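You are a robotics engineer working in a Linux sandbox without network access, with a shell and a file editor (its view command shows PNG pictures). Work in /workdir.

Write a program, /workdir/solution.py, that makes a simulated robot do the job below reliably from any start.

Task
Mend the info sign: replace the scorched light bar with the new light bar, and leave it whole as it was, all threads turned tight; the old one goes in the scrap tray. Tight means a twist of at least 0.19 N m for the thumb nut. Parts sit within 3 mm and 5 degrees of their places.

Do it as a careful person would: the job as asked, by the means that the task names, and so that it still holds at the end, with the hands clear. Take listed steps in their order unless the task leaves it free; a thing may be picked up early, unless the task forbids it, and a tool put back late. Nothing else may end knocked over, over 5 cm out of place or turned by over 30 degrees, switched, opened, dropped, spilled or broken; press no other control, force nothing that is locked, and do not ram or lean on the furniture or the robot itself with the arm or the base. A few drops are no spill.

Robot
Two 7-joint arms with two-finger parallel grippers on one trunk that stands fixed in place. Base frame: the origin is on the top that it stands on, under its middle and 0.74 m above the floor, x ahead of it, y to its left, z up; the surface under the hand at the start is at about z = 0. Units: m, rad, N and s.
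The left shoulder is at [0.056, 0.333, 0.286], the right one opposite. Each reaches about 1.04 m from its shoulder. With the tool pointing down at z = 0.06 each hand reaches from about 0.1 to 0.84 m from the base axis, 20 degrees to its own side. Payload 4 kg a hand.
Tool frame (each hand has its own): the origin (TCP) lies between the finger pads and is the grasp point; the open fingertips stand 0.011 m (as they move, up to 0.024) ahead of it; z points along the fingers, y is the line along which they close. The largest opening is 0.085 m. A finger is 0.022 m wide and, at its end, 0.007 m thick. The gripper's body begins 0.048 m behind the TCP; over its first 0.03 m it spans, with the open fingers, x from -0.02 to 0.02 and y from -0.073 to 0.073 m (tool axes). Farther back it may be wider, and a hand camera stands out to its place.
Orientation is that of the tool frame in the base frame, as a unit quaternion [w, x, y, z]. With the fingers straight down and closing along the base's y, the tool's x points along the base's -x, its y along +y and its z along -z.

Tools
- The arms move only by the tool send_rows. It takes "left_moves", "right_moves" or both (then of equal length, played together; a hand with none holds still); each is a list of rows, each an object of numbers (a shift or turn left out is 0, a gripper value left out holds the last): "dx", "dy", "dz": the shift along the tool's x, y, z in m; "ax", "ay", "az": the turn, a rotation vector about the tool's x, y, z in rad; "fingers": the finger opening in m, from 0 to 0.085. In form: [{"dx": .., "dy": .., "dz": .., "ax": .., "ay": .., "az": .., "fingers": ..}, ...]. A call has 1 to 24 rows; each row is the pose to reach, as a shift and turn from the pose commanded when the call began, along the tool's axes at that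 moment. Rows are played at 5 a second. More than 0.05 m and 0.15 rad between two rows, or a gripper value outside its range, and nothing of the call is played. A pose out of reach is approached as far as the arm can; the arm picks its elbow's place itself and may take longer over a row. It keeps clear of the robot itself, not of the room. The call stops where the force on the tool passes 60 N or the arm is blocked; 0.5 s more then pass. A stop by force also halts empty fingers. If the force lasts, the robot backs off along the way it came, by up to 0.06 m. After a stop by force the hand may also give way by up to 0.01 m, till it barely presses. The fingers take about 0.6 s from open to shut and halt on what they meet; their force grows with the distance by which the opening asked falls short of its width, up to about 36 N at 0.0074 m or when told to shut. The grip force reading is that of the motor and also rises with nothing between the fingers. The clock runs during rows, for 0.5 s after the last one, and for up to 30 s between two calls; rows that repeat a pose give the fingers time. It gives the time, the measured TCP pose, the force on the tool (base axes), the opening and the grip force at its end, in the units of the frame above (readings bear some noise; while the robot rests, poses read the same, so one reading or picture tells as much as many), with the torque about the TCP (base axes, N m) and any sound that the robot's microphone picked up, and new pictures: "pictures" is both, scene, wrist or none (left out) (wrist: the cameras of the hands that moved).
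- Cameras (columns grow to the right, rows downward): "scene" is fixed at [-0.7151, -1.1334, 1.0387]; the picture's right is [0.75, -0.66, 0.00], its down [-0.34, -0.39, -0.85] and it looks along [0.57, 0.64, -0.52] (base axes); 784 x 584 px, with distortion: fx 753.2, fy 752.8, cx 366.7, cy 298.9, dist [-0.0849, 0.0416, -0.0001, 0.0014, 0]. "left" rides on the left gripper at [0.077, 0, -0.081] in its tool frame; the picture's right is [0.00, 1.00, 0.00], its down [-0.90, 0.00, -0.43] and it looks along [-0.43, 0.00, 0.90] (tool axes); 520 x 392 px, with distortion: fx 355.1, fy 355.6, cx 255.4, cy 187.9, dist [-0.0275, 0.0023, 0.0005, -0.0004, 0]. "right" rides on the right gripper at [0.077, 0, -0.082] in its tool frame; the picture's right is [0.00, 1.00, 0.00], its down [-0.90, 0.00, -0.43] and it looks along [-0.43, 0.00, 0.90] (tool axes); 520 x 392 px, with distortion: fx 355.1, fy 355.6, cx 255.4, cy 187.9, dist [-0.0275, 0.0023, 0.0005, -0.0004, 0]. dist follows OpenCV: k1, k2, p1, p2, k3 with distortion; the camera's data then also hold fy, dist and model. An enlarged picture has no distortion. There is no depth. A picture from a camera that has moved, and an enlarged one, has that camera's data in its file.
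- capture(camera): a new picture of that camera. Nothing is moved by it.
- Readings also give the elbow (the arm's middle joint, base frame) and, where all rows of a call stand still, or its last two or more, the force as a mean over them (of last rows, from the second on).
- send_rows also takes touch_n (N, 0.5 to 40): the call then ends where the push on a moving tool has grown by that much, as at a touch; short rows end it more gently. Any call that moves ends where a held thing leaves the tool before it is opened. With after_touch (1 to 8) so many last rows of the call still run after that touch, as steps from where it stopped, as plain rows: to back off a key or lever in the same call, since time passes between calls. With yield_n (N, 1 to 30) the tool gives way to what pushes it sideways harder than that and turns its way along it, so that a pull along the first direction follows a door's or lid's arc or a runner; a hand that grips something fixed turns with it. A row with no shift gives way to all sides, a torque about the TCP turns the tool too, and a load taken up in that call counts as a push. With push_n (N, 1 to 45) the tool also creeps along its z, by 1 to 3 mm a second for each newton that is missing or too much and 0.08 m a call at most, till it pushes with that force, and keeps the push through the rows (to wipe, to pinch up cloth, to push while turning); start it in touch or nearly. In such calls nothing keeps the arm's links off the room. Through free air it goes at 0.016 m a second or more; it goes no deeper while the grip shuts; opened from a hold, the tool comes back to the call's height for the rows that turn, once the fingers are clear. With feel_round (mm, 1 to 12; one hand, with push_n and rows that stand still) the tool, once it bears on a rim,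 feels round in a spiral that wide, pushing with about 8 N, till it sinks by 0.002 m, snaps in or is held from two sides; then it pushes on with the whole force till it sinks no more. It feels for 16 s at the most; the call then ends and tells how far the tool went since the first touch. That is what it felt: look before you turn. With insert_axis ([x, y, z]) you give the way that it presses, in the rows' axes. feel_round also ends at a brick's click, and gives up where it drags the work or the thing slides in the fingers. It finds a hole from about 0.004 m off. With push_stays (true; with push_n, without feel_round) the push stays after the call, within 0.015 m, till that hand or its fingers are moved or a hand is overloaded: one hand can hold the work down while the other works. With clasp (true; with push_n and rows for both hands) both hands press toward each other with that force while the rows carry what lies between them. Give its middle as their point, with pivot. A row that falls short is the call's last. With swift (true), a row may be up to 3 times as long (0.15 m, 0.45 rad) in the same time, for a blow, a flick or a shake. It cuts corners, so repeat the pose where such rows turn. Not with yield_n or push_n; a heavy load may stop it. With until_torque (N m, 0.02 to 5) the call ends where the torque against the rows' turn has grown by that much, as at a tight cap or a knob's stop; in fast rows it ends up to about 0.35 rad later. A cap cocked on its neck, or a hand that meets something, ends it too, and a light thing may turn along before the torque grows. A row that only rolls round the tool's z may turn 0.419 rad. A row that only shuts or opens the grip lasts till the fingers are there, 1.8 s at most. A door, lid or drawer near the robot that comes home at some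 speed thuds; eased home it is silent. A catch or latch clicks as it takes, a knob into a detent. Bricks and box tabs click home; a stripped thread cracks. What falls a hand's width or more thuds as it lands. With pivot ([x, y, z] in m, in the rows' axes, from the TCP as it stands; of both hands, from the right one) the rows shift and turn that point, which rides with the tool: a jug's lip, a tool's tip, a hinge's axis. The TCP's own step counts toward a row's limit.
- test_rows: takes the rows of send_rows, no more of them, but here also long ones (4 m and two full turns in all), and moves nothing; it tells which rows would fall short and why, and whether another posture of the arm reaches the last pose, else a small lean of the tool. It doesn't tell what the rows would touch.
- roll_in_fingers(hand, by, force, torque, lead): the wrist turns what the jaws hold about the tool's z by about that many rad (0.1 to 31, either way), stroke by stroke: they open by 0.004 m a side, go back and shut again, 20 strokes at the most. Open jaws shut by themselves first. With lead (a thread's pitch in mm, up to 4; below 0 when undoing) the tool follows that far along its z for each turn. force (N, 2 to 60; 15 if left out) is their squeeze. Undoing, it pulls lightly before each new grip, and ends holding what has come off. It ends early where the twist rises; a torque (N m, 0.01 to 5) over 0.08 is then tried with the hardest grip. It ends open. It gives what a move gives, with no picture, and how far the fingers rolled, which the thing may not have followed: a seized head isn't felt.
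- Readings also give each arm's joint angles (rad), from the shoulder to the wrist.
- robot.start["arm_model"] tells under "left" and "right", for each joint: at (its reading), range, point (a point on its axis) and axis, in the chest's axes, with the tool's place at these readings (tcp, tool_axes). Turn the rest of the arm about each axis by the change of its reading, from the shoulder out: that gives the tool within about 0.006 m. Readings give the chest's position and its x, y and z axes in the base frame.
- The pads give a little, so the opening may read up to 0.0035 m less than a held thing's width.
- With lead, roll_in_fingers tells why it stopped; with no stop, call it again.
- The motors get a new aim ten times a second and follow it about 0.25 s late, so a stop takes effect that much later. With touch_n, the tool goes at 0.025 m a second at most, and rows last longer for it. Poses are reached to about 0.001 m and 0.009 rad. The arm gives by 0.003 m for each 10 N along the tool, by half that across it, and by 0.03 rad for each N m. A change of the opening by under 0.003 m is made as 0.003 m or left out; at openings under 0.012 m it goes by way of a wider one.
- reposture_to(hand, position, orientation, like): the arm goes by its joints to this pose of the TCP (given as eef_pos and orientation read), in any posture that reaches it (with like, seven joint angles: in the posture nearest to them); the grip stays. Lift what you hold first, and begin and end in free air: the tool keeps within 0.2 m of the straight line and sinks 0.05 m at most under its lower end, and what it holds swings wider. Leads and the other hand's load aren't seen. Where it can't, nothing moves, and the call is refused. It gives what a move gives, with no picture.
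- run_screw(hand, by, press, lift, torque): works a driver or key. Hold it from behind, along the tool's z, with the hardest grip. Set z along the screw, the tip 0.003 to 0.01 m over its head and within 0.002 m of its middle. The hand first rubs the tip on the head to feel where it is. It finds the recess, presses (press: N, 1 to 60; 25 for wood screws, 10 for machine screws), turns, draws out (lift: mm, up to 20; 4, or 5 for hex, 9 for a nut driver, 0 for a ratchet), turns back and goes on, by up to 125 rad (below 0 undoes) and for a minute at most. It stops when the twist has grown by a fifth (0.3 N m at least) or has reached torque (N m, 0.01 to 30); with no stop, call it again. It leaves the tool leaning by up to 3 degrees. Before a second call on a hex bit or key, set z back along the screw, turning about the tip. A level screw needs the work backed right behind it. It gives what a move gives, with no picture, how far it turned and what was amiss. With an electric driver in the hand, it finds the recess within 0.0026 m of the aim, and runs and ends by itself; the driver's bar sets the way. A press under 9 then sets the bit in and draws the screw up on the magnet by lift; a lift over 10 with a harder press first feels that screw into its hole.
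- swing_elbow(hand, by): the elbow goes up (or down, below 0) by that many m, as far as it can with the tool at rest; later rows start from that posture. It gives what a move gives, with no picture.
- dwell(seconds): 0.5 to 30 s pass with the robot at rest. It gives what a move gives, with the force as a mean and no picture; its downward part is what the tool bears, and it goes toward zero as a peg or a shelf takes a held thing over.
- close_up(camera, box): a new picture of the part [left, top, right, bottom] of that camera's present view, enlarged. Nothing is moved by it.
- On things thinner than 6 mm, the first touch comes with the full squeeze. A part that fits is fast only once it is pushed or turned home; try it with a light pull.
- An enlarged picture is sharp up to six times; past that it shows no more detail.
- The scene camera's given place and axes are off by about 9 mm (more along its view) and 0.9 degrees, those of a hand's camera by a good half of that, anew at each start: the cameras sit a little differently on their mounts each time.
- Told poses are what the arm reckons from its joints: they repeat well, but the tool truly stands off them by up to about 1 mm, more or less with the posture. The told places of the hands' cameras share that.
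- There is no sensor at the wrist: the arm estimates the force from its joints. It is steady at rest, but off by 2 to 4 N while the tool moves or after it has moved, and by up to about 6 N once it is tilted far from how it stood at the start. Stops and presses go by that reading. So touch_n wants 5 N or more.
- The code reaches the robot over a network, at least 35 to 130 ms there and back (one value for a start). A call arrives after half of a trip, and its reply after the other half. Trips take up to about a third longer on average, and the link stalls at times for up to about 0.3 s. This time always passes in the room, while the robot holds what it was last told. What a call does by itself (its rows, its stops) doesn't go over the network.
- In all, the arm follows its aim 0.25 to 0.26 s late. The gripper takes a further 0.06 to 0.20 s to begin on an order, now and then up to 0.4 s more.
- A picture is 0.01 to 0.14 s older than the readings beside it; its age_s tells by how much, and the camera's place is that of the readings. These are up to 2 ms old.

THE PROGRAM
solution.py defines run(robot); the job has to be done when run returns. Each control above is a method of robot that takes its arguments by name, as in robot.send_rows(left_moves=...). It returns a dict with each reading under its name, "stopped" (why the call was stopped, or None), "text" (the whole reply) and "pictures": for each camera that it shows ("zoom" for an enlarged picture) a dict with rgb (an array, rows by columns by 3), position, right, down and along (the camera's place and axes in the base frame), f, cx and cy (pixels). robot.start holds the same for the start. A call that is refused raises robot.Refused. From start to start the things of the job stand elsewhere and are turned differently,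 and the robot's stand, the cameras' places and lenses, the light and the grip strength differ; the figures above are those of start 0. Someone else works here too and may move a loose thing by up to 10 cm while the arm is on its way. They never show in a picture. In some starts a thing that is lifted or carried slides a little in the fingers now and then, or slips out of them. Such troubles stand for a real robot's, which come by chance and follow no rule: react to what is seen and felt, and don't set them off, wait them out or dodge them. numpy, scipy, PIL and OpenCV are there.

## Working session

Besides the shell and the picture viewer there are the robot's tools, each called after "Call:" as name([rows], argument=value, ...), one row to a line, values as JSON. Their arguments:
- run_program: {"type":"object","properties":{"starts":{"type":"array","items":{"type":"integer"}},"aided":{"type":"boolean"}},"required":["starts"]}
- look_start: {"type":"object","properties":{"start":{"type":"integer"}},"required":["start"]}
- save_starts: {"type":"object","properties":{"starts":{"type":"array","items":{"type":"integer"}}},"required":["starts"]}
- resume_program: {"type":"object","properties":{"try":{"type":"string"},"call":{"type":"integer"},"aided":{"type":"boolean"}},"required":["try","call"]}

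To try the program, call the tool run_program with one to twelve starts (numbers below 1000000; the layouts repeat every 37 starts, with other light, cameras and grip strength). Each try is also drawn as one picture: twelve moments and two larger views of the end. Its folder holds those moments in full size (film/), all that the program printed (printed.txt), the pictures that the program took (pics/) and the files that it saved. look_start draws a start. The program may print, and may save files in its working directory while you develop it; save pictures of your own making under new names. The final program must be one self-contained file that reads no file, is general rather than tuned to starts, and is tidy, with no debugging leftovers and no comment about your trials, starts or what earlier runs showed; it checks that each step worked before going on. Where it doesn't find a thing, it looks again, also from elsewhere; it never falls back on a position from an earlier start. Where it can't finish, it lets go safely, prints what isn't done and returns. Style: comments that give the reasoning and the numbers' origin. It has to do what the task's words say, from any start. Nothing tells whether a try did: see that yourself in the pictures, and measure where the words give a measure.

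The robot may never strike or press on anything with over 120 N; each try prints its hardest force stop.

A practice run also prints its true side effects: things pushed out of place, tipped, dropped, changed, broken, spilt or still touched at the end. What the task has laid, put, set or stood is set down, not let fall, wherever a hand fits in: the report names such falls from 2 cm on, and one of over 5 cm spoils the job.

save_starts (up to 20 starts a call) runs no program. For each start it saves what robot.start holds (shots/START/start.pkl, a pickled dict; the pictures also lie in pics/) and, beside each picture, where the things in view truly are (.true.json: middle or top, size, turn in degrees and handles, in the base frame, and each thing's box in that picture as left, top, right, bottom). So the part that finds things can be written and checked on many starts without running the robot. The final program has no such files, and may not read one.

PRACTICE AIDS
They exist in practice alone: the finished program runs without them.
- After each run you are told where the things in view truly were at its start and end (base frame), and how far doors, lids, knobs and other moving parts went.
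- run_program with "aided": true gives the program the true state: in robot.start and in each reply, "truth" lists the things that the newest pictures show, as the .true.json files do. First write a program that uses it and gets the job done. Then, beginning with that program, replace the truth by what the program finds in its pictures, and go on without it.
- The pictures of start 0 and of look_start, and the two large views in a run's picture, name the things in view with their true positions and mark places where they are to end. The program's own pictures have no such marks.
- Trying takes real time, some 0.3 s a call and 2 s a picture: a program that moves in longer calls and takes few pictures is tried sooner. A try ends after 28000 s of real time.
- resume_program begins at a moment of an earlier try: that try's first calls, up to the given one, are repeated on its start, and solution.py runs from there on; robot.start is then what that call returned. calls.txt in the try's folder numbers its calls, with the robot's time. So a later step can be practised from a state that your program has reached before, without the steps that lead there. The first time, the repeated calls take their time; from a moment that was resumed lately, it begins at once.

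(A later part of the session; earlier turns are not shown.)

```bash
cd /workdir; ls; wc -l src/*.py; ls dev; ls runs | tail -15
```

```text
dev
pics
runs
shots
solution.py
src
src_027
start0
   65 src/a_geometry.py
  168 src/b_shapes.py
  281 src/c_vision.py
  300 src/d_arm.py
  841 src/e_job.py
 1655 total
build.py
ctx.sh
dims.py
dims2.py
ed.py
fake.py
hooks.py
lg.sh
lib.py
lst.py
m.jpg
m005.jpg
m011.jpg
m012.jpg
m014.jpg
m2.jpg
mont.py
ov.py
plan.png
plan.py
pv.py
rec.py
sheet0.jpg
sheet1.jpg
sheet2.jpg
sheet3.jpg
survey.py
t1.py
t10.py
t11.py
t12.py
t13.py
t14.py
t15.py
t2.py
t20.py
t21.py
t22.py
t23.py
t24.py
t3.py
t4.py
t5.py
t6.py
t7.py
t8.py
t9.py
x1.py
x10.py
x11.py
x12.py
x13.py
x14.py
x15.py
x16.py
x17.py
x2.py
x3.py
x4.py
x5.py
x6.py
x7.py
x8.py
x9.py
xlib.py
027_start0
027_start11
027_start17
027_start20
027_start25
027_start3
028_start0
029_start0
030_start0
031_start0
032_start0
033_start0
034_start0
035_start0
036_start0
```

```bash
cd /workdir; cat src/e_job.py
```

```text
# ---------------------------------------------------------------- the job

HOVER = 0.10            # a hand looks from this far over a grasp, and again from NEAR over it
NEAR = 0.035
TRIES = 6               # at each step
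SEATED = 0.002          # the task allows 3 mm; a part that rides on an edge is off by 4 mm or more
PITCH = 0.001           # of the thread
THREAD_TURNS = 6        # from where a nut's thread takes until it bears on the frame
TIGHT = 0.25            # N m: the 0.19 asked for, and the scatter of the readings on top
TUMBLED = 45 * DEG      # a part that is tilted more lies on its side or back
BENCH = Plan((-0.1, -0.85), (1.0, 0.85), 0.005)


class Part(Thing):
    """A thing that gets carried. `grasps` are tool poses in its frame, each with a cost for being
    less sure than the best. `entry` is how far over its seat it meets what guides it there."""

    def __init__(self, name, shape, seat, width, entry, grasps):
        super().__init__(shape, np.eye(4), name)
        self.seat, self.width, self.entry = seat, width, entry
        self.grasps, self.costs = map(np.array, zip(*grasps))
        self.gape = width + 0.012    # leaves the fingers room between two bars or beside the wall
        self.inside = None           # its pose in the sign's frame, while it sits there


def grasp(x, y, tip_height, yaw, tilt=0.0):
    """The tool pose that puts the lowest corner of the closed fingers at a height over a point."""
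    tip = pointing_down(x, y, tip_height + 0.011 * abs(np.sin(tilt)), yaw, tilt)
    return tip @ motion((0, 0, -finger_reach(0)))


def make_nut(side):
    # The fingertips stay 1.5 mm over the frame's rail. The thread takes 6 mm over the seat, and
    # the bore's mouth is 3 mm deep.
    return Part("thumb nut", NUT, level(side * STUD_X, 0, RIM_Z + EAR), 2 * NUT_RADIUS, 0.009,
                [(grasp(0, 0, RAIL_TOP - EAR + 0.0015, yaw), 0) for yaw in np.arange(8) * np.pi / 4])


def make_frame():
    # Held off a long rail's middle, so that the camera sees a corner.
    return Part("frame", FRAME, level(0, 0, RIM_Z), RAIL_WIDTH, STUD_TOP - RIM_Z,
                [(level(0, 0, 0, yaw) @ grasp(-0.045, y, 0.0025, 0), 0)
                 for yaw in (0, np.pi) for y in (-RAIL_Y, RAIL_Y)])


def make_face():
    # Held by the raised stem of the "i"; looking past the dot, the camera sees more of it.
    return Part("face", FACE, level(0, 0, FACE_Z), 0.022, RIM_Z - FACE_Z,
                [(grasp(0, -0.015, 0.008, -np.pi / 2), 0), (grasp(0, -0.015, 0.008, np.pi / 2), 0.1)])


def make_bar(name, shape):
    # Held 2 cm off its middle, the camera sees an end. Near an arm's column or at the end of its
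    # reach it has to be taken with a leaning hand, or nearer to an end.
    return Part(name, shape, level(0, 0, SLOT_Z), BAR[1], 0.008,
                [(level(0, 0, 0, yaw) @ grasp(x, 0, 0.004, 0, tilt * DEG), (tilt / 25) ** 2 + ((x + 0.02) / 0.06) ** 2)
                 for yaw in (0, np.pi) for x in (-0.05, -0.02, 0.02, 0.05)
                 for tilt in (-24, -12, 0, 10, 20, 30, 40)])


def rolled_over(height, angle):
    """The motion that rolls a part of some height backwards round its x, through its middle."""
    return motion((0, 0, height / 2), (-angle, 0, 0)) @ motion((0, 0, -height / 2))


def ways_to_turn(part):
    """Ways to take a part that has rolled over backwards round its x, best first. Each is a plain
    block that stands for the part, and the block's pose over the spot where it is let go."""
    size = np.array([part.width, part.width, NUT_HEIGHT]) if part.shape is NUT else BAR
    quarters = round(tilt_of(part.pose) / (np.pi / 2))
    x, y, z = size[[0, 2, 1] if quarters == 1 else [0, 1, 2]] / 2
    pose = part.pose @ motion((0, 0, size[2] / 2), (quarters * np.pi / 2, 0, 0))
    if part.shape is NUT:
        # The hand leans one way before a quarter turn and the other way after it, with the
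        # fingertips 2 mm over the bench both times.
        ways = [(2 * x, 90, [(grasp(0, 0.002 - y + 0.011 * np.cos(tilt), 0.002 - z, np.sign(tilt) * np.pi / 2, tilt), 0)
                             for tilt in (-30 * DEG, 60 * DEG)])]
        ways += [(2 * half, 0, [(grasp(0, 0, -0.004, yaw + end), 0) for end in (0, np.pi)])
                 for half, yaw in ((x, np.pi / 2), (y, 0))]
    else:
        # Rolled 11 degrees past its tipping point, a bar drops on to its next face. It is held by
        # its top third, or the lower finger would meet the bench first.
        ways = [(2 * y, np.arctan(y / z) / DEG + 11, [(grasp(0, 0, z / 3, yaw), 0) for yaw in (0, np.pi)]),
                (y + z, 0, zip(raised(part.grasps, -z), part.costs))]
    on_bench = abs(pose[2, 3] - z) < 0.0035
    if on_bench:
        pose = relevel(pose, z)
    for width, angle, grasps in ways[0 if on_bench else 1:]:
        block = Part(part.name, Shape([], [box(x, y, -z, z)]), None, width, 0.008, grasps)
        block.pose = pose
        yield block, motion((0, 0, y * np.sin(angle * DEG) + z * np.cos(angle * DEG)), (angle * DEG, 0, 0))


def relevel(pose, height):
    return level(*pose[:2, 3], height, yaw_of(pose))


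def merit(thing):
    return thing.shown * thing.support ** 4


def mismatch(shape, pose, other):
    """The most by which a corner of a shape differs between two poses."""
    return length(apply(pose, shape.corners()) - apply(other, shape.corners())).max()


def is_scorched(pose, views):
    """Whether the bar at a pose is dark along its middle: the burn has a quarter of the ends' light."""
    middle, ends = (np.median([view.sample(GREEN, view.project(apply(pose, [[(x, 0, BAR[2]) for x in xs]])))
                               for view in views]) for xs in (np.linspace(-0.03, 0.03, 13), (-0.085, 0.085)))
    return middle < 0.5 * ends


def top_brightness(pose, views):
    """The darkest spot near the middle of a nut's top against the rest of it: 1 for the closed end,
    0.1 to 0.4 for the bore, and half way if no view faces it."""
    top = pose @ level(0, 0, NUT_HEIGHT)
    eyes = np.array([apply(inverse(top), view.pose[:3, 3]) for view in views])
    facing = eyes[:, 2] / length(eyes)
    if facing.max() < 0.3:
        return 0.7
    view = views[np.argmax(facing)]
    middle, ring = (view.sample(GREEN, view.project(apply(top, [np.c_[circle(radius), np.zeros(73)]])))
                    for radius in (0.0015, 0.008))
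    return middle.min() / np.median(ring)


class Job:
    def __init__(self, robot):
        self.room = Room()
        self.arms = left, right = [Arm(robot, name, self.room) for name in ("left", "right")]
        left.other, right.other = right, left
        self.sign, self.tray = Thing(HOUSING, np.eye(4), "sign"), Thing(TRAY, np.eye(4), "scrap tray")
        self.nuts, self.frame, self.face = [make_nut(side) for side in (1, -1)], make_frame(), make_face()
        self.old_bar, self.new_bar = make_bar("scorched bar", OLD_BAR), make_bar("new bar", NEW_BAR)
        self.good_bars = [make_bar("light bar", NEW_BAR) for _ in SLOT_YS[1:]]
        self.parts = [*self.nuts, self.frame, self.face, self.old_bar, *self.good_bars]
        for part in self.parts:
            part.inside = part.seat
        self.parts.append(self.new_bar)
        self.bench = None    # where on BENCH things may be set down
        self.lay_by = None   # the place that is kept free for the frame, with the face on it

    def things(self, but=None):
        return [thing for thing in (self.sign, self.tray, *self.parts) if thing is not but and not thing.lost]

    def use(self, arm):
        arm.other.rest()
        if not arm.load:
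            arm.rise()
            arm.grip(OPEN)

    # ---- looking

    def survey(self, height):
        """Views all round from over either half of the bench."""
        views = []
        for arm in self.arms:
            self.use(arm)
            yaws = arm.side * np.array([0.8, 2.37, 3.94, 5.5])
            tools = [pointing_down(0.40, arm.side * 0.30, height, yaw) for yaw in yaws]
            for tool in tools if arm.joints[6] > 0 else tools[::-1]:
                arm.travel(tool)
                views.append(arm.look())
        return views

    def look_at(self, point, height, yaws=np.arange(16) * np.pi / 8, arms=None, tilt=0.0):
        """A view with a point in its middle, from a height and along the handiest of some yaws."""
        tools = [aimed_at(point, height, yaw, tilt) for yaw in yaws]
        cost, arm, tool = min(((cost, arm, tool) for arm in arms or self.arms if not arm.load for cost, tool in zip(
            arm.strain(tools, OPEN) + 0.1 * arm.effort(tools), tools)), key=lambda option: option[0])
        if not np.isfinite(cost):
            return []
        self.use(arm)
        arm.travel(tool)
        return [arm.look()]

    def look_round(self, point, height, count, arms=None, first=0.0, tilt=0.0):
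        views = []
        for yaw in first + np.arange(count) * 2 * np.pi / count:
            views += self.look_at(point, height, yaw + np.linspace(-0.6, 0.6, 5), arms, tilt)
        return views

    def assembly(self):
        """The sign as it now looks."""
        if self.face.inside is None:
            shape = sum((CRADLES.at(level(0, y, SLOT_Z)) for y in SLOT_YS), HOUSING)
        else:
            rim = HOUSING if self.frame.inside is None else FRAME.at(self.frame.inside)
            shape = rim + FACE.at(self.face.inside)
        return Thing(shape, relevel(self.sign.pose, 0))

    def move_sign(self, pose):
        self.sign.pose = pose
        for part in self.parts:
            if part.inside is not None:
                part.pose = pose @ part.inside

    def measure(self, thing, views):
        """Brings a thing's pose up to date; it counts as lost if the views don't bear it out."""
        if not len(thing.shape.edges):
            return
        if thing is self.sign:
            found = fit(self.assembly(), views, others=self.things(thing))
        else:
            found = self.refit(thing, views, LOOSE if thing.rest is None else LYING)
        if found.support < 0.6 or found.shown < 12:
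            thing.lost = True
            raise Trouble(f"the {thing.name} isn't where it was")
        if thing is self.sign:
            self.move_sign(found.pose)
        else:
            thing.pose = found.pose

    def refit(self, thing, views, spread, start=None, reach=12):
        if start is None:
            start = thing.pose if thing.rest is None else relevel(thing.pose, thing.rest)
        starts = [start]
        if thing.shape is NEW_BAR:    # it may have caught on the wrong diodes
            starts += [start @ motion((side * np.diff(LED_XS)[0], 0, 0)) for side in (-1, 1)]
        return max((fit(Thing(thing.shape, pose), views, spread, reach, self.things(thing)) for pose in starts),
                   key=merit)

    def candidates(self, shape, views, plan):
        """Places where a shape seems to be, each refined in the one view that shows it best."""
        return [max((fit(Thing(shape, pose), [view], reach=8) for view in views), key=merit)
                for pose in search(shape, views, plan)]

    def get_bearings(self):
        """Finds everything, and calibrates both cameras on the closed sign."""
        views = self.survey(0.45)
        for arm in self.arms:
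            balance_colours(arm.camera, [view for view in views if view.camera is arm.camera])
        sign = max(self.candidates(SIGN, views, BENCH), key=merit)
        if sign.support < 0.7:
            raise Trouble("the sign wasn't found")
        leaflet = self.candidates(LEAFLET, views, Plan(BENCH.low, BENCH.high, 0.01))[0]
        if leaflet.support < 0.5:
            raise Trouble("the leaflet wasn't found")
        self.room.leaflet = leaflet
        for arm in self.arms[::-1]:
            self.calibrate(arm, sign)
        self.move_sign(sign.pose)
        for view in views:
            view.refresh()
        self.map_bench(views)
        for thing in (self.tray, self.new_bar):
            thing.lost = True
        for thing in (self.tray, self.new_bar):
            self.identify(thing, views, BENCH)
        self.lay_by = Thing(FRAME, self.choose_spot(self.frame)[2])

    def calibrate(self, arm, sign):
        centre = sign.pose[:3, 3] + RIM_Z * UP
        far = self.look_round(centre, 0.32, 3, [arm])
        near = self.look_round(centre, 0.15, 3, [arm])
        if len(far) > 1 and near:
            fit(sign, far, reach=20, calibrate=True)
            sign.pose = relevel(sign.pose, 0)
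            fit(sign, far + near, calibrate=True)
        if len(far) < 2 or not near or sign.support < 0.8:
            arm.camera.mount = np.eye(4)
            raise Trouble(f"the {arm.name} camera's views of the sign don't agree")

    def map_bench(self, views):
        """The bare wood that the sign stands on. That leaves out the floor, the next bench beyond
        its seam and, with all behind the leaflet, the back board."""
        wood = cv2.medianBlur(bare_bench(views, BENCH).astype(np.uint8), 3)
        wood[apply(inverse(self.room.leaflet.pose), BENCH.points())[..., 1] > 0.09] = 0
        _, pieces = cv2.connectedComponents(cv2.erode(wood, np.ones((3, 3))), connectivity=4)
        around = pieces[(length(BENCH.xy - self.sign.pose[:2, 3]) < 0.2) & (pieces > 0)]
        if not len(around):
            raise Trouble("no bare bench was found")
        self.bench = pieces == np.bincount(around).argmax()

    def is_possible(self, thing, guess):
        """A lost thing can't be in the bench or in something else, such as its twin, and can't float."""
        middles, corners = apply(guess.pose, guess.shape.boxes.mean(1)), apply(guess.pose, guess.shape.corners())
        others = self.things(thing)
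        borne = corners[:, 2].min() < 0.015 or any(other.gaps(corners).min() < 0.03 for other in others)
        return borne and middles[:, 2].max() > 0 and all(other.gaps(middles).min() > 0 for other in others)

    def guesses(self, thing, views, plan, heights):
        """The likeliest places of a lost thing, best first."""
        others = self.things(thing)
        shapes = [thing.shape, BARE_BAR] if thing.shape in (OLD_BAR, NEW_BAR) else [thing.shape]
        guesses = [fit(Thing(shape, pose), views, LOOSE, 6, others) for shape in shapes for height in heights
                   for pose in search(shape, views, plan, height, others, most=8)]
        best = []
        for guess in sorted(guesses, key=merit, reverse=True):
            if self.is_possible(thing, guess) and all(length((guess.pose - other.pose)[:2, 3]) > 0.01 for other in best):
                best.append(guess)
        return best[:4]

    def look_aslant(self, point, yaw):
        """Views along a yaw and against it that look down at 45 degrees, so that they show walls."""
        return self.look_round(point, point[2] + 0.1, 2, first=yaw, tilt=-20 * DEG)

    def recognise_nut(self, nut, guess, views):
        """A nut may stand or lie in any way. The dark bore tells its underside from its top."""
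        others, free = self.things(nut), LOOSE / NUT.freedom
< truncated lines 304-515 >
...def look():
            view = arm.look()
            self.check_hold(arm, view)
            if base:
                edges = visible_edges(view, self.assembly() if base is self.sign else base, self.things(base))
                if len(edges[0]) > 45:    # the load may hide nearly all of it
                    self.measure(base, [view])

        arm.travel(tool(max(CRUISE - goal()[2, 3], 0.045)))
        look()
        arm.approach(tool(entry + 0.012))
        look()
        if entry:
            # The arm ignores corrections under 1 mm unless they come with a longer step.
            for height in (0.008, 0.006, 0.004, 0.002):
                arm.slide(tool(entry + height))
        if not arm.slide(shifted(arm.pose, (0, 0, goal()[2, 3] - part.pose[2, 3] - 0.008)), 0.002, touch_n=6):
            raise Trouble(f"the {part.name} found nothing to stand on")
        return part.pose[2, 3] - goal()[2, 3]

    def let_go(self, arm, gape):
        """Opens the fingers and draws back; returns two views of what was left behind."""
        arm.load = None
        arm.grip(gape)
        arm.slide(raised(arm.pose, NEAR))
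        arm.grip(OPEN)
        views = [arm.look()]
        arm.slide(raised(arm.pose, HOVER - NEAR))
        return views + [arm.look()]

    def put_down(self, arm, place, base=None):
        part = arm.load
        if self.lower(arm, place, base) > 0.005:
            self.bench &= length(BENCH.xy - part.pose[:2, 3]) > 0.05
            raise Trouble(f"something lies under the {part.name}")
        part.rest = place[2, 3]
        self.measure(part, self.let_go(arm, part.gape))

    def park_load(self, arm):
        """Sets down what a hand holds at the handiest free place."""
        part = arm.load
        spots, costs = self.spots(part)
        if part.shape is NUT:
            spots = spots[:, None] @ [level(0, 0, 0, yaw) for yaw in np.arange(8) * np.pi / 4]
            spots, costs = spots.reshape(-1, 4, 4), costs.repeat(8)
        tools = spots @ inverse(arm.hold)
        costs = costs + arm.strain(tools, part.gape, self.things(part), (SHORTFALL, NEAR, HOVER)) + 0.1 * arm.effort(tools)
        if not np.isfinite(costs).any():
            raise Trouble(f"there is no room to set the {part.name} down")
        self.put_down(arm, spots[np.argmin(costs)])

    def choose_spot(self, part):
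        """The arm, grasp and place with which to lay a part aside. The face goes on the frame."""
        spots, costs = self.spots(part)
        stacked = np.array([level(0, 0, RAIL_TOP, yaw) for yaw in (0, np.pi)])
        if part is self.frame and len(spots):
            strains = self.strains(self.face, spots[:, None] @ stacked, self.arms)
            strains += self.strains(self.face, self.face.pose, self.arms)
            costs += np.minimum(strains.min((0, 2)).reshape(-1, 2).min(1), 3)
        elif part is self.face:
            spots, costs = np.r_[spots, relevel(self.frame.pose, 0) @ stacked], np.r_[costs, 0, 0]
        cost, *choice = self.choose(part, spots, costs)
        if not np.isfinite(cost):
            raise Trouble(f"there is no room to lay the {part.name} aside")
        return choice

    def take_out(self, part):
        if part.inside is not None or part.rest is None:
            arm, hold, spot = self.choose_spot(part)
            self.pick(arm, part, hold)
            self.put_down(arm, spot)

    def turn_over(self, part):
        """Brings a part a quarter turn nearer to upright, or first to a place where that can be done."""
        part.lost = True
        for block, tipped in ways_to_turn(part):
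            spots, costs = self.spots(block)
            cost, arm, hold, goal = self.choose(block, spots @ tipped, costs)
            if np.isfinite(cost):
                break
        else:
            raise Trouble(f"no hand gets at the {part.name} as it lies")
        try:
            self.pick(arm, block, hold)
            self.lower(arm, goal)
            arm.grip(arm.opening + 0.0035)    # the lower finger is close to the bench
            arm.slide(arm.pose @ motion((0, 0, -0.015)), 0.004)
            self.let_go(arm, arm.opening)
        finally:
            part.pose = block.pose

    def in_tray(self, part):
        corners = apply(inverse(self.tray.pose) @ part.pose, part.shape.corners())
        return np.all(abs(corners) < (0.118, 0.053, TRAY_TOP))

    def scrap(self):
        bar = self.old_bar
        if not self.in_tray(bar):
            places = np.array([level(0, 0, TRAY_FLOOR, yaw) for yaw in (0, np.pi)])
            self.measure(self.tray, self.look_at(self.tray.pose[:3, 3], 0.2))
            arm, hold, goal = self.choose_or_stage(bar, self.tray.pose @ places)
            self.pick(arm, bar, hold)
            self.put_down(arm, inverse(self.tray.pose) @ goal, self.tray)
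            self.measure(self.tray, [arm.look()])
            if not self.in_tray(bar):
                raise Trouble("the scorched bar isn't in the tray")

    def look_at_seat(self, arm, tool):
        """Measures the sign from the posture in which a part will be fitted: the arm's own error
        is then the same both times."""
        self.use(arm)
        arm.travel(raised(tool, HOVER))
        views = [arm.look()]
        self.measure(self.sign, views)
        arm.slide(raised(tool, NEAR))
        self.measure(self.sign, views + [arm.look()])

    def fit_in(self, part):
        """Puts a part in its seat, if it isn't there yet, and checks how it sits."""
        if part.inside is None:
            seats = [part.seat] + [part.seat @ level(0, 0, 0, np.pi)] * (part.shape is NEW_BAR)
            arm, hold, goal = self.choose_or_stage(part, self.sign.pose @ np.array(seats))
            seat = inverse(self.sign.pose) @ goal
            self.look_at_seat(arm, goal @ hold)
            self.pick(arm, part, hold)
            if self.lower(arm, seat, self.sign) > 0.0015:
                arm.send([{}] * 3, push_n=8, feel_round=2)
            if part.pose[2, 3] - (self.sign.pose @ seat)[2, 3] > SEATED:
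                raise Trouble(f"the {part.name} didn't go into its seat")
            views = self.let_go(arm, part.gape)
        else:
            seat, part.rest, views = part.inside, None, self.look_round(part.pose[:3, 3], 0.15, 2)
        part.inside = None
        self.measure(self.sign, views)
        self.measure(part, views)
        inside = inverse(self.sign.pose) @ part.pose
        if mismatch(part.shape, inside, seat) > SEATED:
            raise Trouble(f"the {part.name} doesn't sit in its seat")
        part.inside = relevel(inside, seat[2, 3])

    # ---- the nuts

    def plan_strokes(self, nut):
        """The arm that turns a nut best, and the yaws between which its hand can roll over it."""
        options = []
        for arm in self.arms:
            x, y, z = apply(self.sign.pose @ nut.seat, nut.grasps[0][:3, 3])
            yaws = arm.bearing(np.array([x, y])) + np.sort(arm.side * np.arange(0.5, 5.8, 0.1))
            strain = arm.strain([pointing_down(x, y, z, yaw) for yaw in yaws], nut.gape, lifts=(0, HOVER))
            options += [(strain[first:first + steps + 1].max() + 40 / steps + 0.002 * abs(2 * first + steps - len(yaws)),
                         arm, yaws[first], yaws[first + steps])
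                        for steps in (40, 32, 24, 16, 10) for first in range(len(yaws) - steps)]
        cost, arm, low, high = min(options, key=lambda option: option[0])
        if not np.isfinite(cost):
            raise Trouble("no hand has room to turn the nut")
        return arm, low, high

    def hold_at(self, nut, yaw):
        return inverse(nut.pose) @ relevel(nut.pose, nut.pose[2, 3]) @ level(0, 0, 0, yaw - yaw_of(nut.pose)) @ nut.grasps[0]

    def regrip(self, arm, nut, back):
        """Lets go of the nut, rolls back, and takes it again."""
        rows = roll(0, back)
        arm.send([{"fingers": nut.gape}] + rows + [rows[-1], {**rows[-1], "fingers": 0.0}])
        if abs(arm.opening - nut.width) > 0.003:
            nut.inside, nut.lost = None, True
            raise Trouble("the nut is no longer on its stud")

    def is_loose(self, arm):
        """A pull of 2.5 mm takes about 8 N from the arm's give if the thread still holds."""
        before = arm.force[2]
        arm.send([{"dz": -0.0025}] * 2)
        if before - arm.force[2] < 3.5:
            return True
        arm.send([{"dz": 0.0025}])
        return False

    def unscrew(self, nut):
        if nut.inside is None:
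            return self.take_out(nut)
        arm, low, high = self.plan_strokes(nut)
        sweep = high - low
        left = PITCH * THREAD_TURNS - (nut.inside - nut.seat)[2, 3]    # the way to the thread's end
        self.close_in(arm, nut, self.hold_at(nut, low))
        while left > -4 * PITCH:
            rise = PITCH * sweep / (2 * np.pi)
            arm.send(roll(0, -sweep, -np.clip(left, 0, rise)))
            left -= rise
            nut.inside = raised(nut.seat, PITCH * THREAD_TURNS - max(left, 0))
            hold = inverse(arm.pose) @ self.sign.pose @ nut.inside
            if left < 0 and self.is_loose(arm):
                nut.pose = arm.pose @ hold
                self.lift(arm, nut)
                return self.park_load(arm)
            self.regrip(arm, nut, sweep)
        nut.lost = True
        raise Trouble("the nut doesn't come off")

    def start_thread(self, arm, nut, low, high):
        seats = self.sign.pose @ nut.seat @ np.array([level(0, 0, 0, yaw) for yaw in np.arange(8) * np.pi / 4])
        _, hold, _ = self.choose_or_stage(nut, seats, [arm])
        self.pick(arm, nut, hold)
        yaw = high - yaw_of(hold @ inverse(nut.grasps[0])) - yaw_of(self.sign.pose)
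        if self.lower(arm, nut.seat @ level(0, 0, 0, yaw), self.sign) > nut.entry - 0.0015:
            arm.send([{}] * 3, push_n=5, feel_round=3)
        if nut.pose[2, 3] - (self.sign.pose @ nut.seat)[2, 3] > nut.entry - 0.001:
            raise Trouble("the nut didn't find its stud")
        arm.send(roll(0, high - low), push_n=6)
        arm.load, nut.inside = None, raised(nut.seat, PITCH * THREAD_TURNS)

    def twist_borne(self, arm, nut, back):
        """Rolls back, takes the nut, and turns it on until the fingers slip. The torque reading is
        offset by the joints' friction, so it is compared with one taken after a roll the same way."""
        arm.send([{"fingers": nut.gape}] + roll(0, -back) + roll(-back, 0.2 - back))
        arm.grip(0)
        before = arm.torque[2]
        arm.send([{"az": 0.1}, {"az": 0.2}, {"az": 0.3}])
        return arm.torque[2] - before

    def screw_on(self, nut):
        if nut.inside is not None:    # left there by a try that failed
            self.unscrew(nut)
        arm, low, high = self.plan_strokes(nut)
        sweep = turned = high - low

        def rolled():
            return wrap(high - sweep / 2 - yaw_of(arm.pose @ inverse(nut.grasps[0]))) + sweep / 2

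        self.start_thread(arm, nut, low, high)
        nut.lost = True    # until it is seen to bear on the frame
        arm.grip(nut.gape)
        arm.slide(self.sign.pose @ raised(nut.seat, PITCH * (THREAD_TURNS - sweep / (2 * np.pi)))
                  @ level(0, 0, 0, low - yaw_of(self.sign.pose)) @ nut.grasps[0])
        while turned < 2 * np.pi * (THREAD_TURNS + 3):
            self.regrip(arm, nut, -rolled())
            room = max(arm.pose[2, 3] - (self.sign.pose @ nut.seat @ nut.grasps[0])[2, 3], 0)
            stopped = arm.send(roll(0, sweep, min(PITCH * sweep / (2 * np.pi), room)), until_torque=0.4)
            turned += rolled()
            if stopped or turned > 2 * np.pi * (THREAD_TURNS + 0.5):
                if np.mean([self.twist_borne(arm, nut, rolled()) for _ in range(3)]) > TIGHT:
                    break
        else:
            raise Trouble("the nut doesn't get tight")
        nut.inside = nut.seat
        views = self.let_go(arm, nut.gape)
        self.measure(self.sign, views)
        found = self.refit(nut, views, LYING * (1, 1, 5, 1, 1, 1), nut.pose)
        if found.support < 0.6 or length(found.pose[:3, 3] - nut.pose[:3, 3]) > SEATED:
            raise Trouble("the nut doesn't bear on the frame")
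        nut.lost = False

    # ---- the whole

    def free_hands(self):
        for arm in self.arms:
            if arm.load:
                self.park_load(arm)
            elif arm.opening < OPEN - 0.005:
                arm.grip(min(arm.opening + 0.008, OPEN))
                arm.rise()
                arm.grip(OPEN)

    def recover(self, part):
        """Finds a part if it is lost, and sets it upright. In the tray it may lie as it fell."""
        for _ in range(TRIES):
            if part.lost:
                self.find(part)
            if tilt_of(part.pose) < TUMBLED or (part is self.old_bar and self.in_tray(part)):
                return
            self.turn_over(part)
        raise Trouble(f"the {part.name} can't be set upright")

    def take_stock(self):
        for thing in (self.sign, self.tray):
            if thing.lost:
                self.find(thing)
        self.free_hands()
        for part in self.parts:
            self.recover(part)

    def carry_out(self, step):
        for _ in range(TRIES):
            try:
                if step != self.get_bearings:
                    self.take_stock()
                step()
                return True
            except Trouble as trouble:
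                print(f"Trying again: {trouble}.")
        return False

    def withdraw(self):
        for arm in self.arms:
            arm.rest()

    def give_up(self):
        for step in (self.free_hands, self.withdraw):
            try:
                step()
            except Trouble as trouble:
                print(f"While giving up: {trouble}.")

    def steps(self):
        do = functools.partial
        return [("find the things", self.get_bearings),
                *[("take off a thumb nut", do(self.unscrew, nut)) for nut in self.nuts],
                ("take off the frame", do(self.take_out, self.frame)),
                ("take out the face", do(self.take_out, self.face)),
                ("find the scorched bar", self.tell_bars_apart),
                ("put the scorched bar in the tray", self.scrap),
                ("fit the new bar", do(self.fit_in, self.new_bar)),
                *[("check a good bar", do(self.fit_in, bar)) for bar in self.good_bars],
                ("fit the face", do(self.fit_in, self.face)),
                ("fit the frame", do(self.fit_in, self.frame)),
                *[("screw a thumb nut tight", do(self.screw_on, nut)) for nut in self.nuts],
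                ("clear the hands", self.withdraw)]


def run(robot):
    job = Job(robot)
    steps = job.steps()
    for index, (_, step) in enumerate(steps):
        if not job.carry_out(step):
            job.give_up()
            print("Not done: " + "; ".join(name for name, _ in steps[index:]) + ".")
            return
    print("The sign is mended.")
```

```bash
cd /workdir; sed -n 298,520p src/e_job.py
```

```text
        """Views along a yaw and against it that look down at 45 degrees, so that they show walls."""
        return self.look_round(point, point[2] + 0.1, 2, first=yaw, tilt=-20 * DEG)

    def recognise_nut(self, nut, guess, views):
        """A nut may stand or lie in any way. The dark bore tells its underside from its top."""
        others, free = self.things(nut), LOOSE / NUT.freedom
        standing = fit(Thing(NUT, guess.pose), views, LOOSE, 20, others)
        starts = [level(0, 0, 0, yaw) @ rolled_over(NUT_HEIGHT, np.pi / 2) for yaw in np.arange(4) * np.pi / 4]
        tilted = max((fit(Thing(NUT, standing.pose @ start), views, free, others=others)
                      for start in [np.eye(4), *starts]), key=merit)
        found, spread = (tilted, free) if merit(tilted) > 1.7 * merit(standing) else (standing, LOOSE)
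        if found.support > 0.7:
            views = self.look_aslant(found.pose[:3, 3], np.arctan2(*found.pose[1::-1, 2])) or views
            fit(found, views, spread, others=others)
        flipped = found.pose @ rolled_over(NUT_HEIGHT, np.pi)
        found.pose = max(found.pose, flipped, key=lambda pose: top_brightness(pose, views))
        if tilt_of(found.pose) > TUMBLED:
            found.pose = found.pose @ level(0, 0, 0, np.arctan2(found.pose[2, 0], -found.pose[2, 1]))
        return found

    def recognise_bar(self, bar, guess, views):
        """A bar that shows no diodes from above is looked at from both sides. If it shows none
        there either, it lies on its back."""
        found = self.refit(bar, views, LOOSE, guess.pose, reach=20)
        if found.support > 0.75 and is_scorched(found.pose, views) == (bar is self.old_bar):
            return found
        bare = fit(Thing(BARE_BAR, guess.pose), views, LOOSE, 20, self.things(bar))
        if bare.support < 0.6 or not self.is_possible(bar, bare):
            return Thing(BARE_BAR, bare.pose)
        views = self.look_aslant(bare.pose[:3, 3], yaw_of(bare.pose) + np.pi / 2)
        found = max((self.refit(bar, views, LYING, bare.pose @ level(0, 0, 0.0015, yaw) @ rolled_over(BAR[2], np.pi / 2))
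                     for yaw in (0, np.pi)), key=merit)
        if found.support < 0.7 or found.shown < 20:
            found.pose = bare.pose @ level(0, 0, BAR[1] - BAR[2]) @ rolled_over(BAR[2], np.pi)
        found.support, found.shown = 1.0, bare.shown
        return found

    def identify(self, thing, views, plan, heights=(0.0,)):
        """Looks closely, from two sides, at the likeliest places of a lost thing until one bears
        it out. It may have come to lie aslant or on something else."""
        for guess in self.guesses(thing, views, plan, heights):
            close = self.look_round(guess.pose[:3, 3], 0.2, 2)
            if not close:
                continue
            if thing.shape is NUT:
                found = self.recognise_nut(thing, guess, close)
            elif thing.shape in (OLD_BAR, NEW_BAR):
                found = self.recognise_bar(thing, guess, close)
            else:
                found = self.refit(thing, close, LOOSE, guess.pose, reach=20)
            if found.support > 0.7 and found.shown > 20 and self.is_possible(thing, found):
                on_bench = mismatch(thing.shape, found.pose, relevel(found.pose, 0)) < 0.003
                thing.pose, thing.rest, thing.lost = found.pose, 0.0 if on_bench else None, False
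                return
        raise Trouble(f"the {thing.name} wasn't found")

    def find(self, thing):
        """Looks for a lost thing round where it last was, and then over the whole bench."""
        place = thing.pose[:3, 3] * (1, 1, 0)
        views, plan = self.look_round(place, 0.36, 3), Plan.round(place, 0.25)
        if thing is self.sign:
            self.move_sign(max(self.candidates(self.assembly().shape, views, plan), key=merit).pose)
            thing.lost = False
            return self.measure(thing, views)
        heights = (0.0,) if thing is self.tray else (0.0, RIM_Z / 2, RIM_Z)
        try:
            self.identify(thing, views, plan, heights)
        except Trouble:
            self.identify(thing, self.survey(0.40), BENCH, heights)
        thing.inside = None
        if thing.shape is NUT:
            x, y, z = (inverse(self.sign.pose @ thing.seat) @ thing.pose)[:3, 3]
            if np.hypot(x, y) < 0.003 and z < NUT_HEIGHT:    # it is on its stud
                thing.inside = raised(thing.seat, np.clip(z, 0, PITCH * THREAD_TURNS))

    def tell_bars_apart(self):
        views = self.look_at(self.sign.pose[:3, 3], 0.22)
        seats = [level(0, y, SLOT_Z) for y in SLOT_YS]
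        bars = [self.old_bar, *self.good_bars]
        for bar, seat in zip(bars, seats):
            bar.inside = seat
        self.move_sign(self.sign.pose)
        self.measure(self.sign, views)
        scorched = [is_scorched(self.sign.pose @ seat, views) for seat in seats]
        if sum(scorched) != 1:
            raise Trouble("it isn't clear which bar is scorched")
        for bar, index in zip(bars, np.argsort(scorched)[::-1]):
            bar.seat = bar.inside = seats[index]
        self.new_bar.seat = self.old_bar.seat
        self.move_sign(self.sign.pose)

    # ---- choosing

    def spots(self, part, most=400):
        """Free places on the bench for a part, and a cost for each: nearer and roomier is better."""
        free = self.bench.astype(np.uint8)
        kept = [self.lay_by] if part in self.nuts and self.frame.inside is not None else []
        for thing in self.things(part) + kept:
            cells = (apply(thing.pose, thing.shape.corners())[:, :2] - BENCH.low) / BENCH.cell
            cv2.fillConvexPoly(free, cv2.convexHull(cells.astype(np.int32)), 0)
        room = cv2.distanceTransform(free, cv2.DIST_L2, 5) * BENCH.cell
        headroom = self.room.gaps(BENCH.points(0.1))
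        half_x, half_y, _ = part.shape.corners().max(0)
        foot = np.array(list(itertools.product(np.linspace(-half_x, half_x, 11), np.linspace(-half_y, half_y, 7))))
        places = BENCH.xy[::4, ::4][room[::4, ::4] > half_y + 0.02]
        poses, costs = [], []
        for yaw in np.arange(1 if part.shape is NUT else 12) * np.pi / 6:
            covered = places[:, None] + foot @ level(0, 0, 0, yaw)[:2, :2].T
            for place, spare, above in zip(places, BENCH.at(room, covered).min(1), BENCH.at(headroom, covered).min(1)):
                if spare > 0.015 and above > 0.03:
                    poses.append(level(*place, 0, yaw))
                    costs.append(2 * length(place - part.pose[:2, 3]) + max(1 - spare / 0.06, 0)
                                 + max(1 - above / 0.15, 0))
        # Many of the best, and a few of all the others, in case that no hand gets at the best.
        order = np.argsort(costs)[np.unique((np.linspace(0, 1, most) ** 3 * len(costs)).astype(int))[:-1]]
        return np.reshape(poses, (-1, 4, 4))[order], np.array(costs)[order]

    def strains(self, part, poses, arms):
        """How awkward each grasp of a part is at each pose: an array by arm, pose and grasp."""
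        tools = np.reshape(poses, (-1, 1, 4, 4)) @ part.grasps
        return np.array([arm.strain(tools, part.gape, self.things(part), (SHORTFALL, NEAR, HOVER)).reshape(tools.shape[:2])
                         + part.costs / 2 + (0 if arm in arms else np.inf) for arm in self.arms])

    def choose(self, part, goals, costs=0.0, arms=None):
        """The cost, arm, grasp and goal of the easiest way to bring a part to one of some goals."""
        table = self.strains(part, part.pose, self.arms) + self.strains(part, goals, arms or self.arms)
        table += np.reshape(costs, (-1, 1))
        for rows, arm in zip(table, self.arms):
            there = arm.postures(np.reshape(goals, (-1, 1, 4, 4)) @ part.grasps).reshape(*rows.shape, 7)
            rows += 0.1 * np.max(abs(there - arm.postures(part.pose @ part.grasps)), 2)
        if not np.isfinite(table).any():
            return np.inf, None, None, None
        arm, goal, hold = np.unravel_index(np.argmin(table), table.shape)
        return table.min(), self.arms[arm], part.grasps[hold], goals[goal]

    def choose_or_stage(self, part, goals, arms=None):
        """Where no good grasp suits both ends, the part is first set down where it can be taken anew."""
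        cost, *choice = self.choose(part, goals, arms=arms)
        if cost > 1.5:
            spots, costs = self.spots(part, 200)
            onward = (self.strains(part, spots, self.arms)
                      + self.strains(part, goals, arms or self.arms).min(1, keepdims=True)).min((0, 2))
            staged, arm, hold, spot = self.choose(part, spots, costs / 4 + onward)
            if staged + 0.5 < cost or (np.isfinite(staged) and cost > 2 and onward.min() + 1 < cost):
                self.pick(arm, part, hold)
                self.put_down(arm, spot)
                cost, *choice = self.choose(part, goals, arms=arms)
        if not np.isfinite(cost):
            raise Trouble(f"no hand can bring the {part.name} to its place")
        return choice

    # ---- handling

    def close_in(self, arm, part, hold):
        """Looks at a part on the way down to it, and closes the fingers on it."""
        self.use(arm)
        arm.travel(raised(part.pose @ hold, HOVER))
        views = [arm.look()]
        if part.inside is not None:
            self.measure(self.sign, views)
            part.rest = part.pose[2, 3]
        self.measure(part, views)
        if not np.isfinite(arm.strain(part.pose @ hold, part.gape, lifts=(0, NEAR))[0]):
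            raise Trouble(f"the {part.name} is out of the {arm.name} hand's reach")
        arm.slide(raised(part.pose @ hold, NEAR))
        self.measure(part, views + [arm.look()])
        arm.grip(part.gape)
        arm.approach(part.pose @ hold)
        arm.grip(0)
        if abs(arm.opening - part.width) > 0.003:
            part.lost = True
            raise Trouble(f"the fingers didn't close on the {part.name}")

    def lift(self, arm, part):
        """Draws a part out of whatever guides it. If it is caught, it is put back and not forced."""
        start = arm.pose
        arm.load, arm.hold = part, inverse(start) @ part.pose
        part.inside = part.rest = None
        self.check_hold(arm, arm.look())
        arm.slide(raised(start, part.entry + 0.008), touch_n=8)
        if arm.pose[2, 3] - start[2, 3] < part.entry:
            arm.slide(start)
            arm.load, part.lost = None, True
            raise Trouble(f"the {part.name} is caught on something")

    def pick(self, arm, part, hold):
        self.close_in(arm, part, hold)
        self.lift(arm, part)

    def check_hold(self, arm, view):
        """Measures how the load lies in the fingers: it can slide and turn between the pads."""
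        part = arm.load
        if not len(part.shape.edges):
            return
        axes = abs(arm.hold[:3, :3].T).round()
        spread = np.r_[axes @ (3 * MM, 1.5 * MM, 1.5 * MM), axes @ (0.5 * DEG, 1.5 * DEG, 0.5 * DEG)]
        found = self.refit(part, [view], spread, part.pose)
        if found.support < 0.75:
            slips = [motion((x, 0, z), (0, turn * DEG, 0)) for x in (-0.008, 0, 0.008) for z in (0, 0.005)
                     for turn in ([0] if part.shape is NUT else range(-24, 25, 8))]
            found = max((self.refit(part, [view], 3 * spread, arm.pose @ slip @ arm.hold) for slip in slips), key=merit)
        if found.support < 0.5:
            raise Trouble(f"the {part.name} can't be made out in the fingers")
        part.pose, arm.hold = found.pose, inverse(arm.pose) @ found.pose

    def lower(self, arm, place, base=None):
        """Carries the load to a place, given in the frame of the sign or tray if that is its base,
        and lowers it until it touches. Returns how far over the place it then is."""
        part = arm.load
        entry = part.entry if base is self.sign else 0.0

        def goal():
            return base.pose @ place if base else place

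        def tool(height):
            return raised(goal(), height) @ inverse(arm.hold)

        def look():
            view = arm.look()
            self.check_hold(arm, view)
            if base:
                edges = visible_edges(view, self.assembly() if base is self.sign else base, self.things(base))
                if len(edges[0]) > 45:    # the load may hide nearly all of it
```

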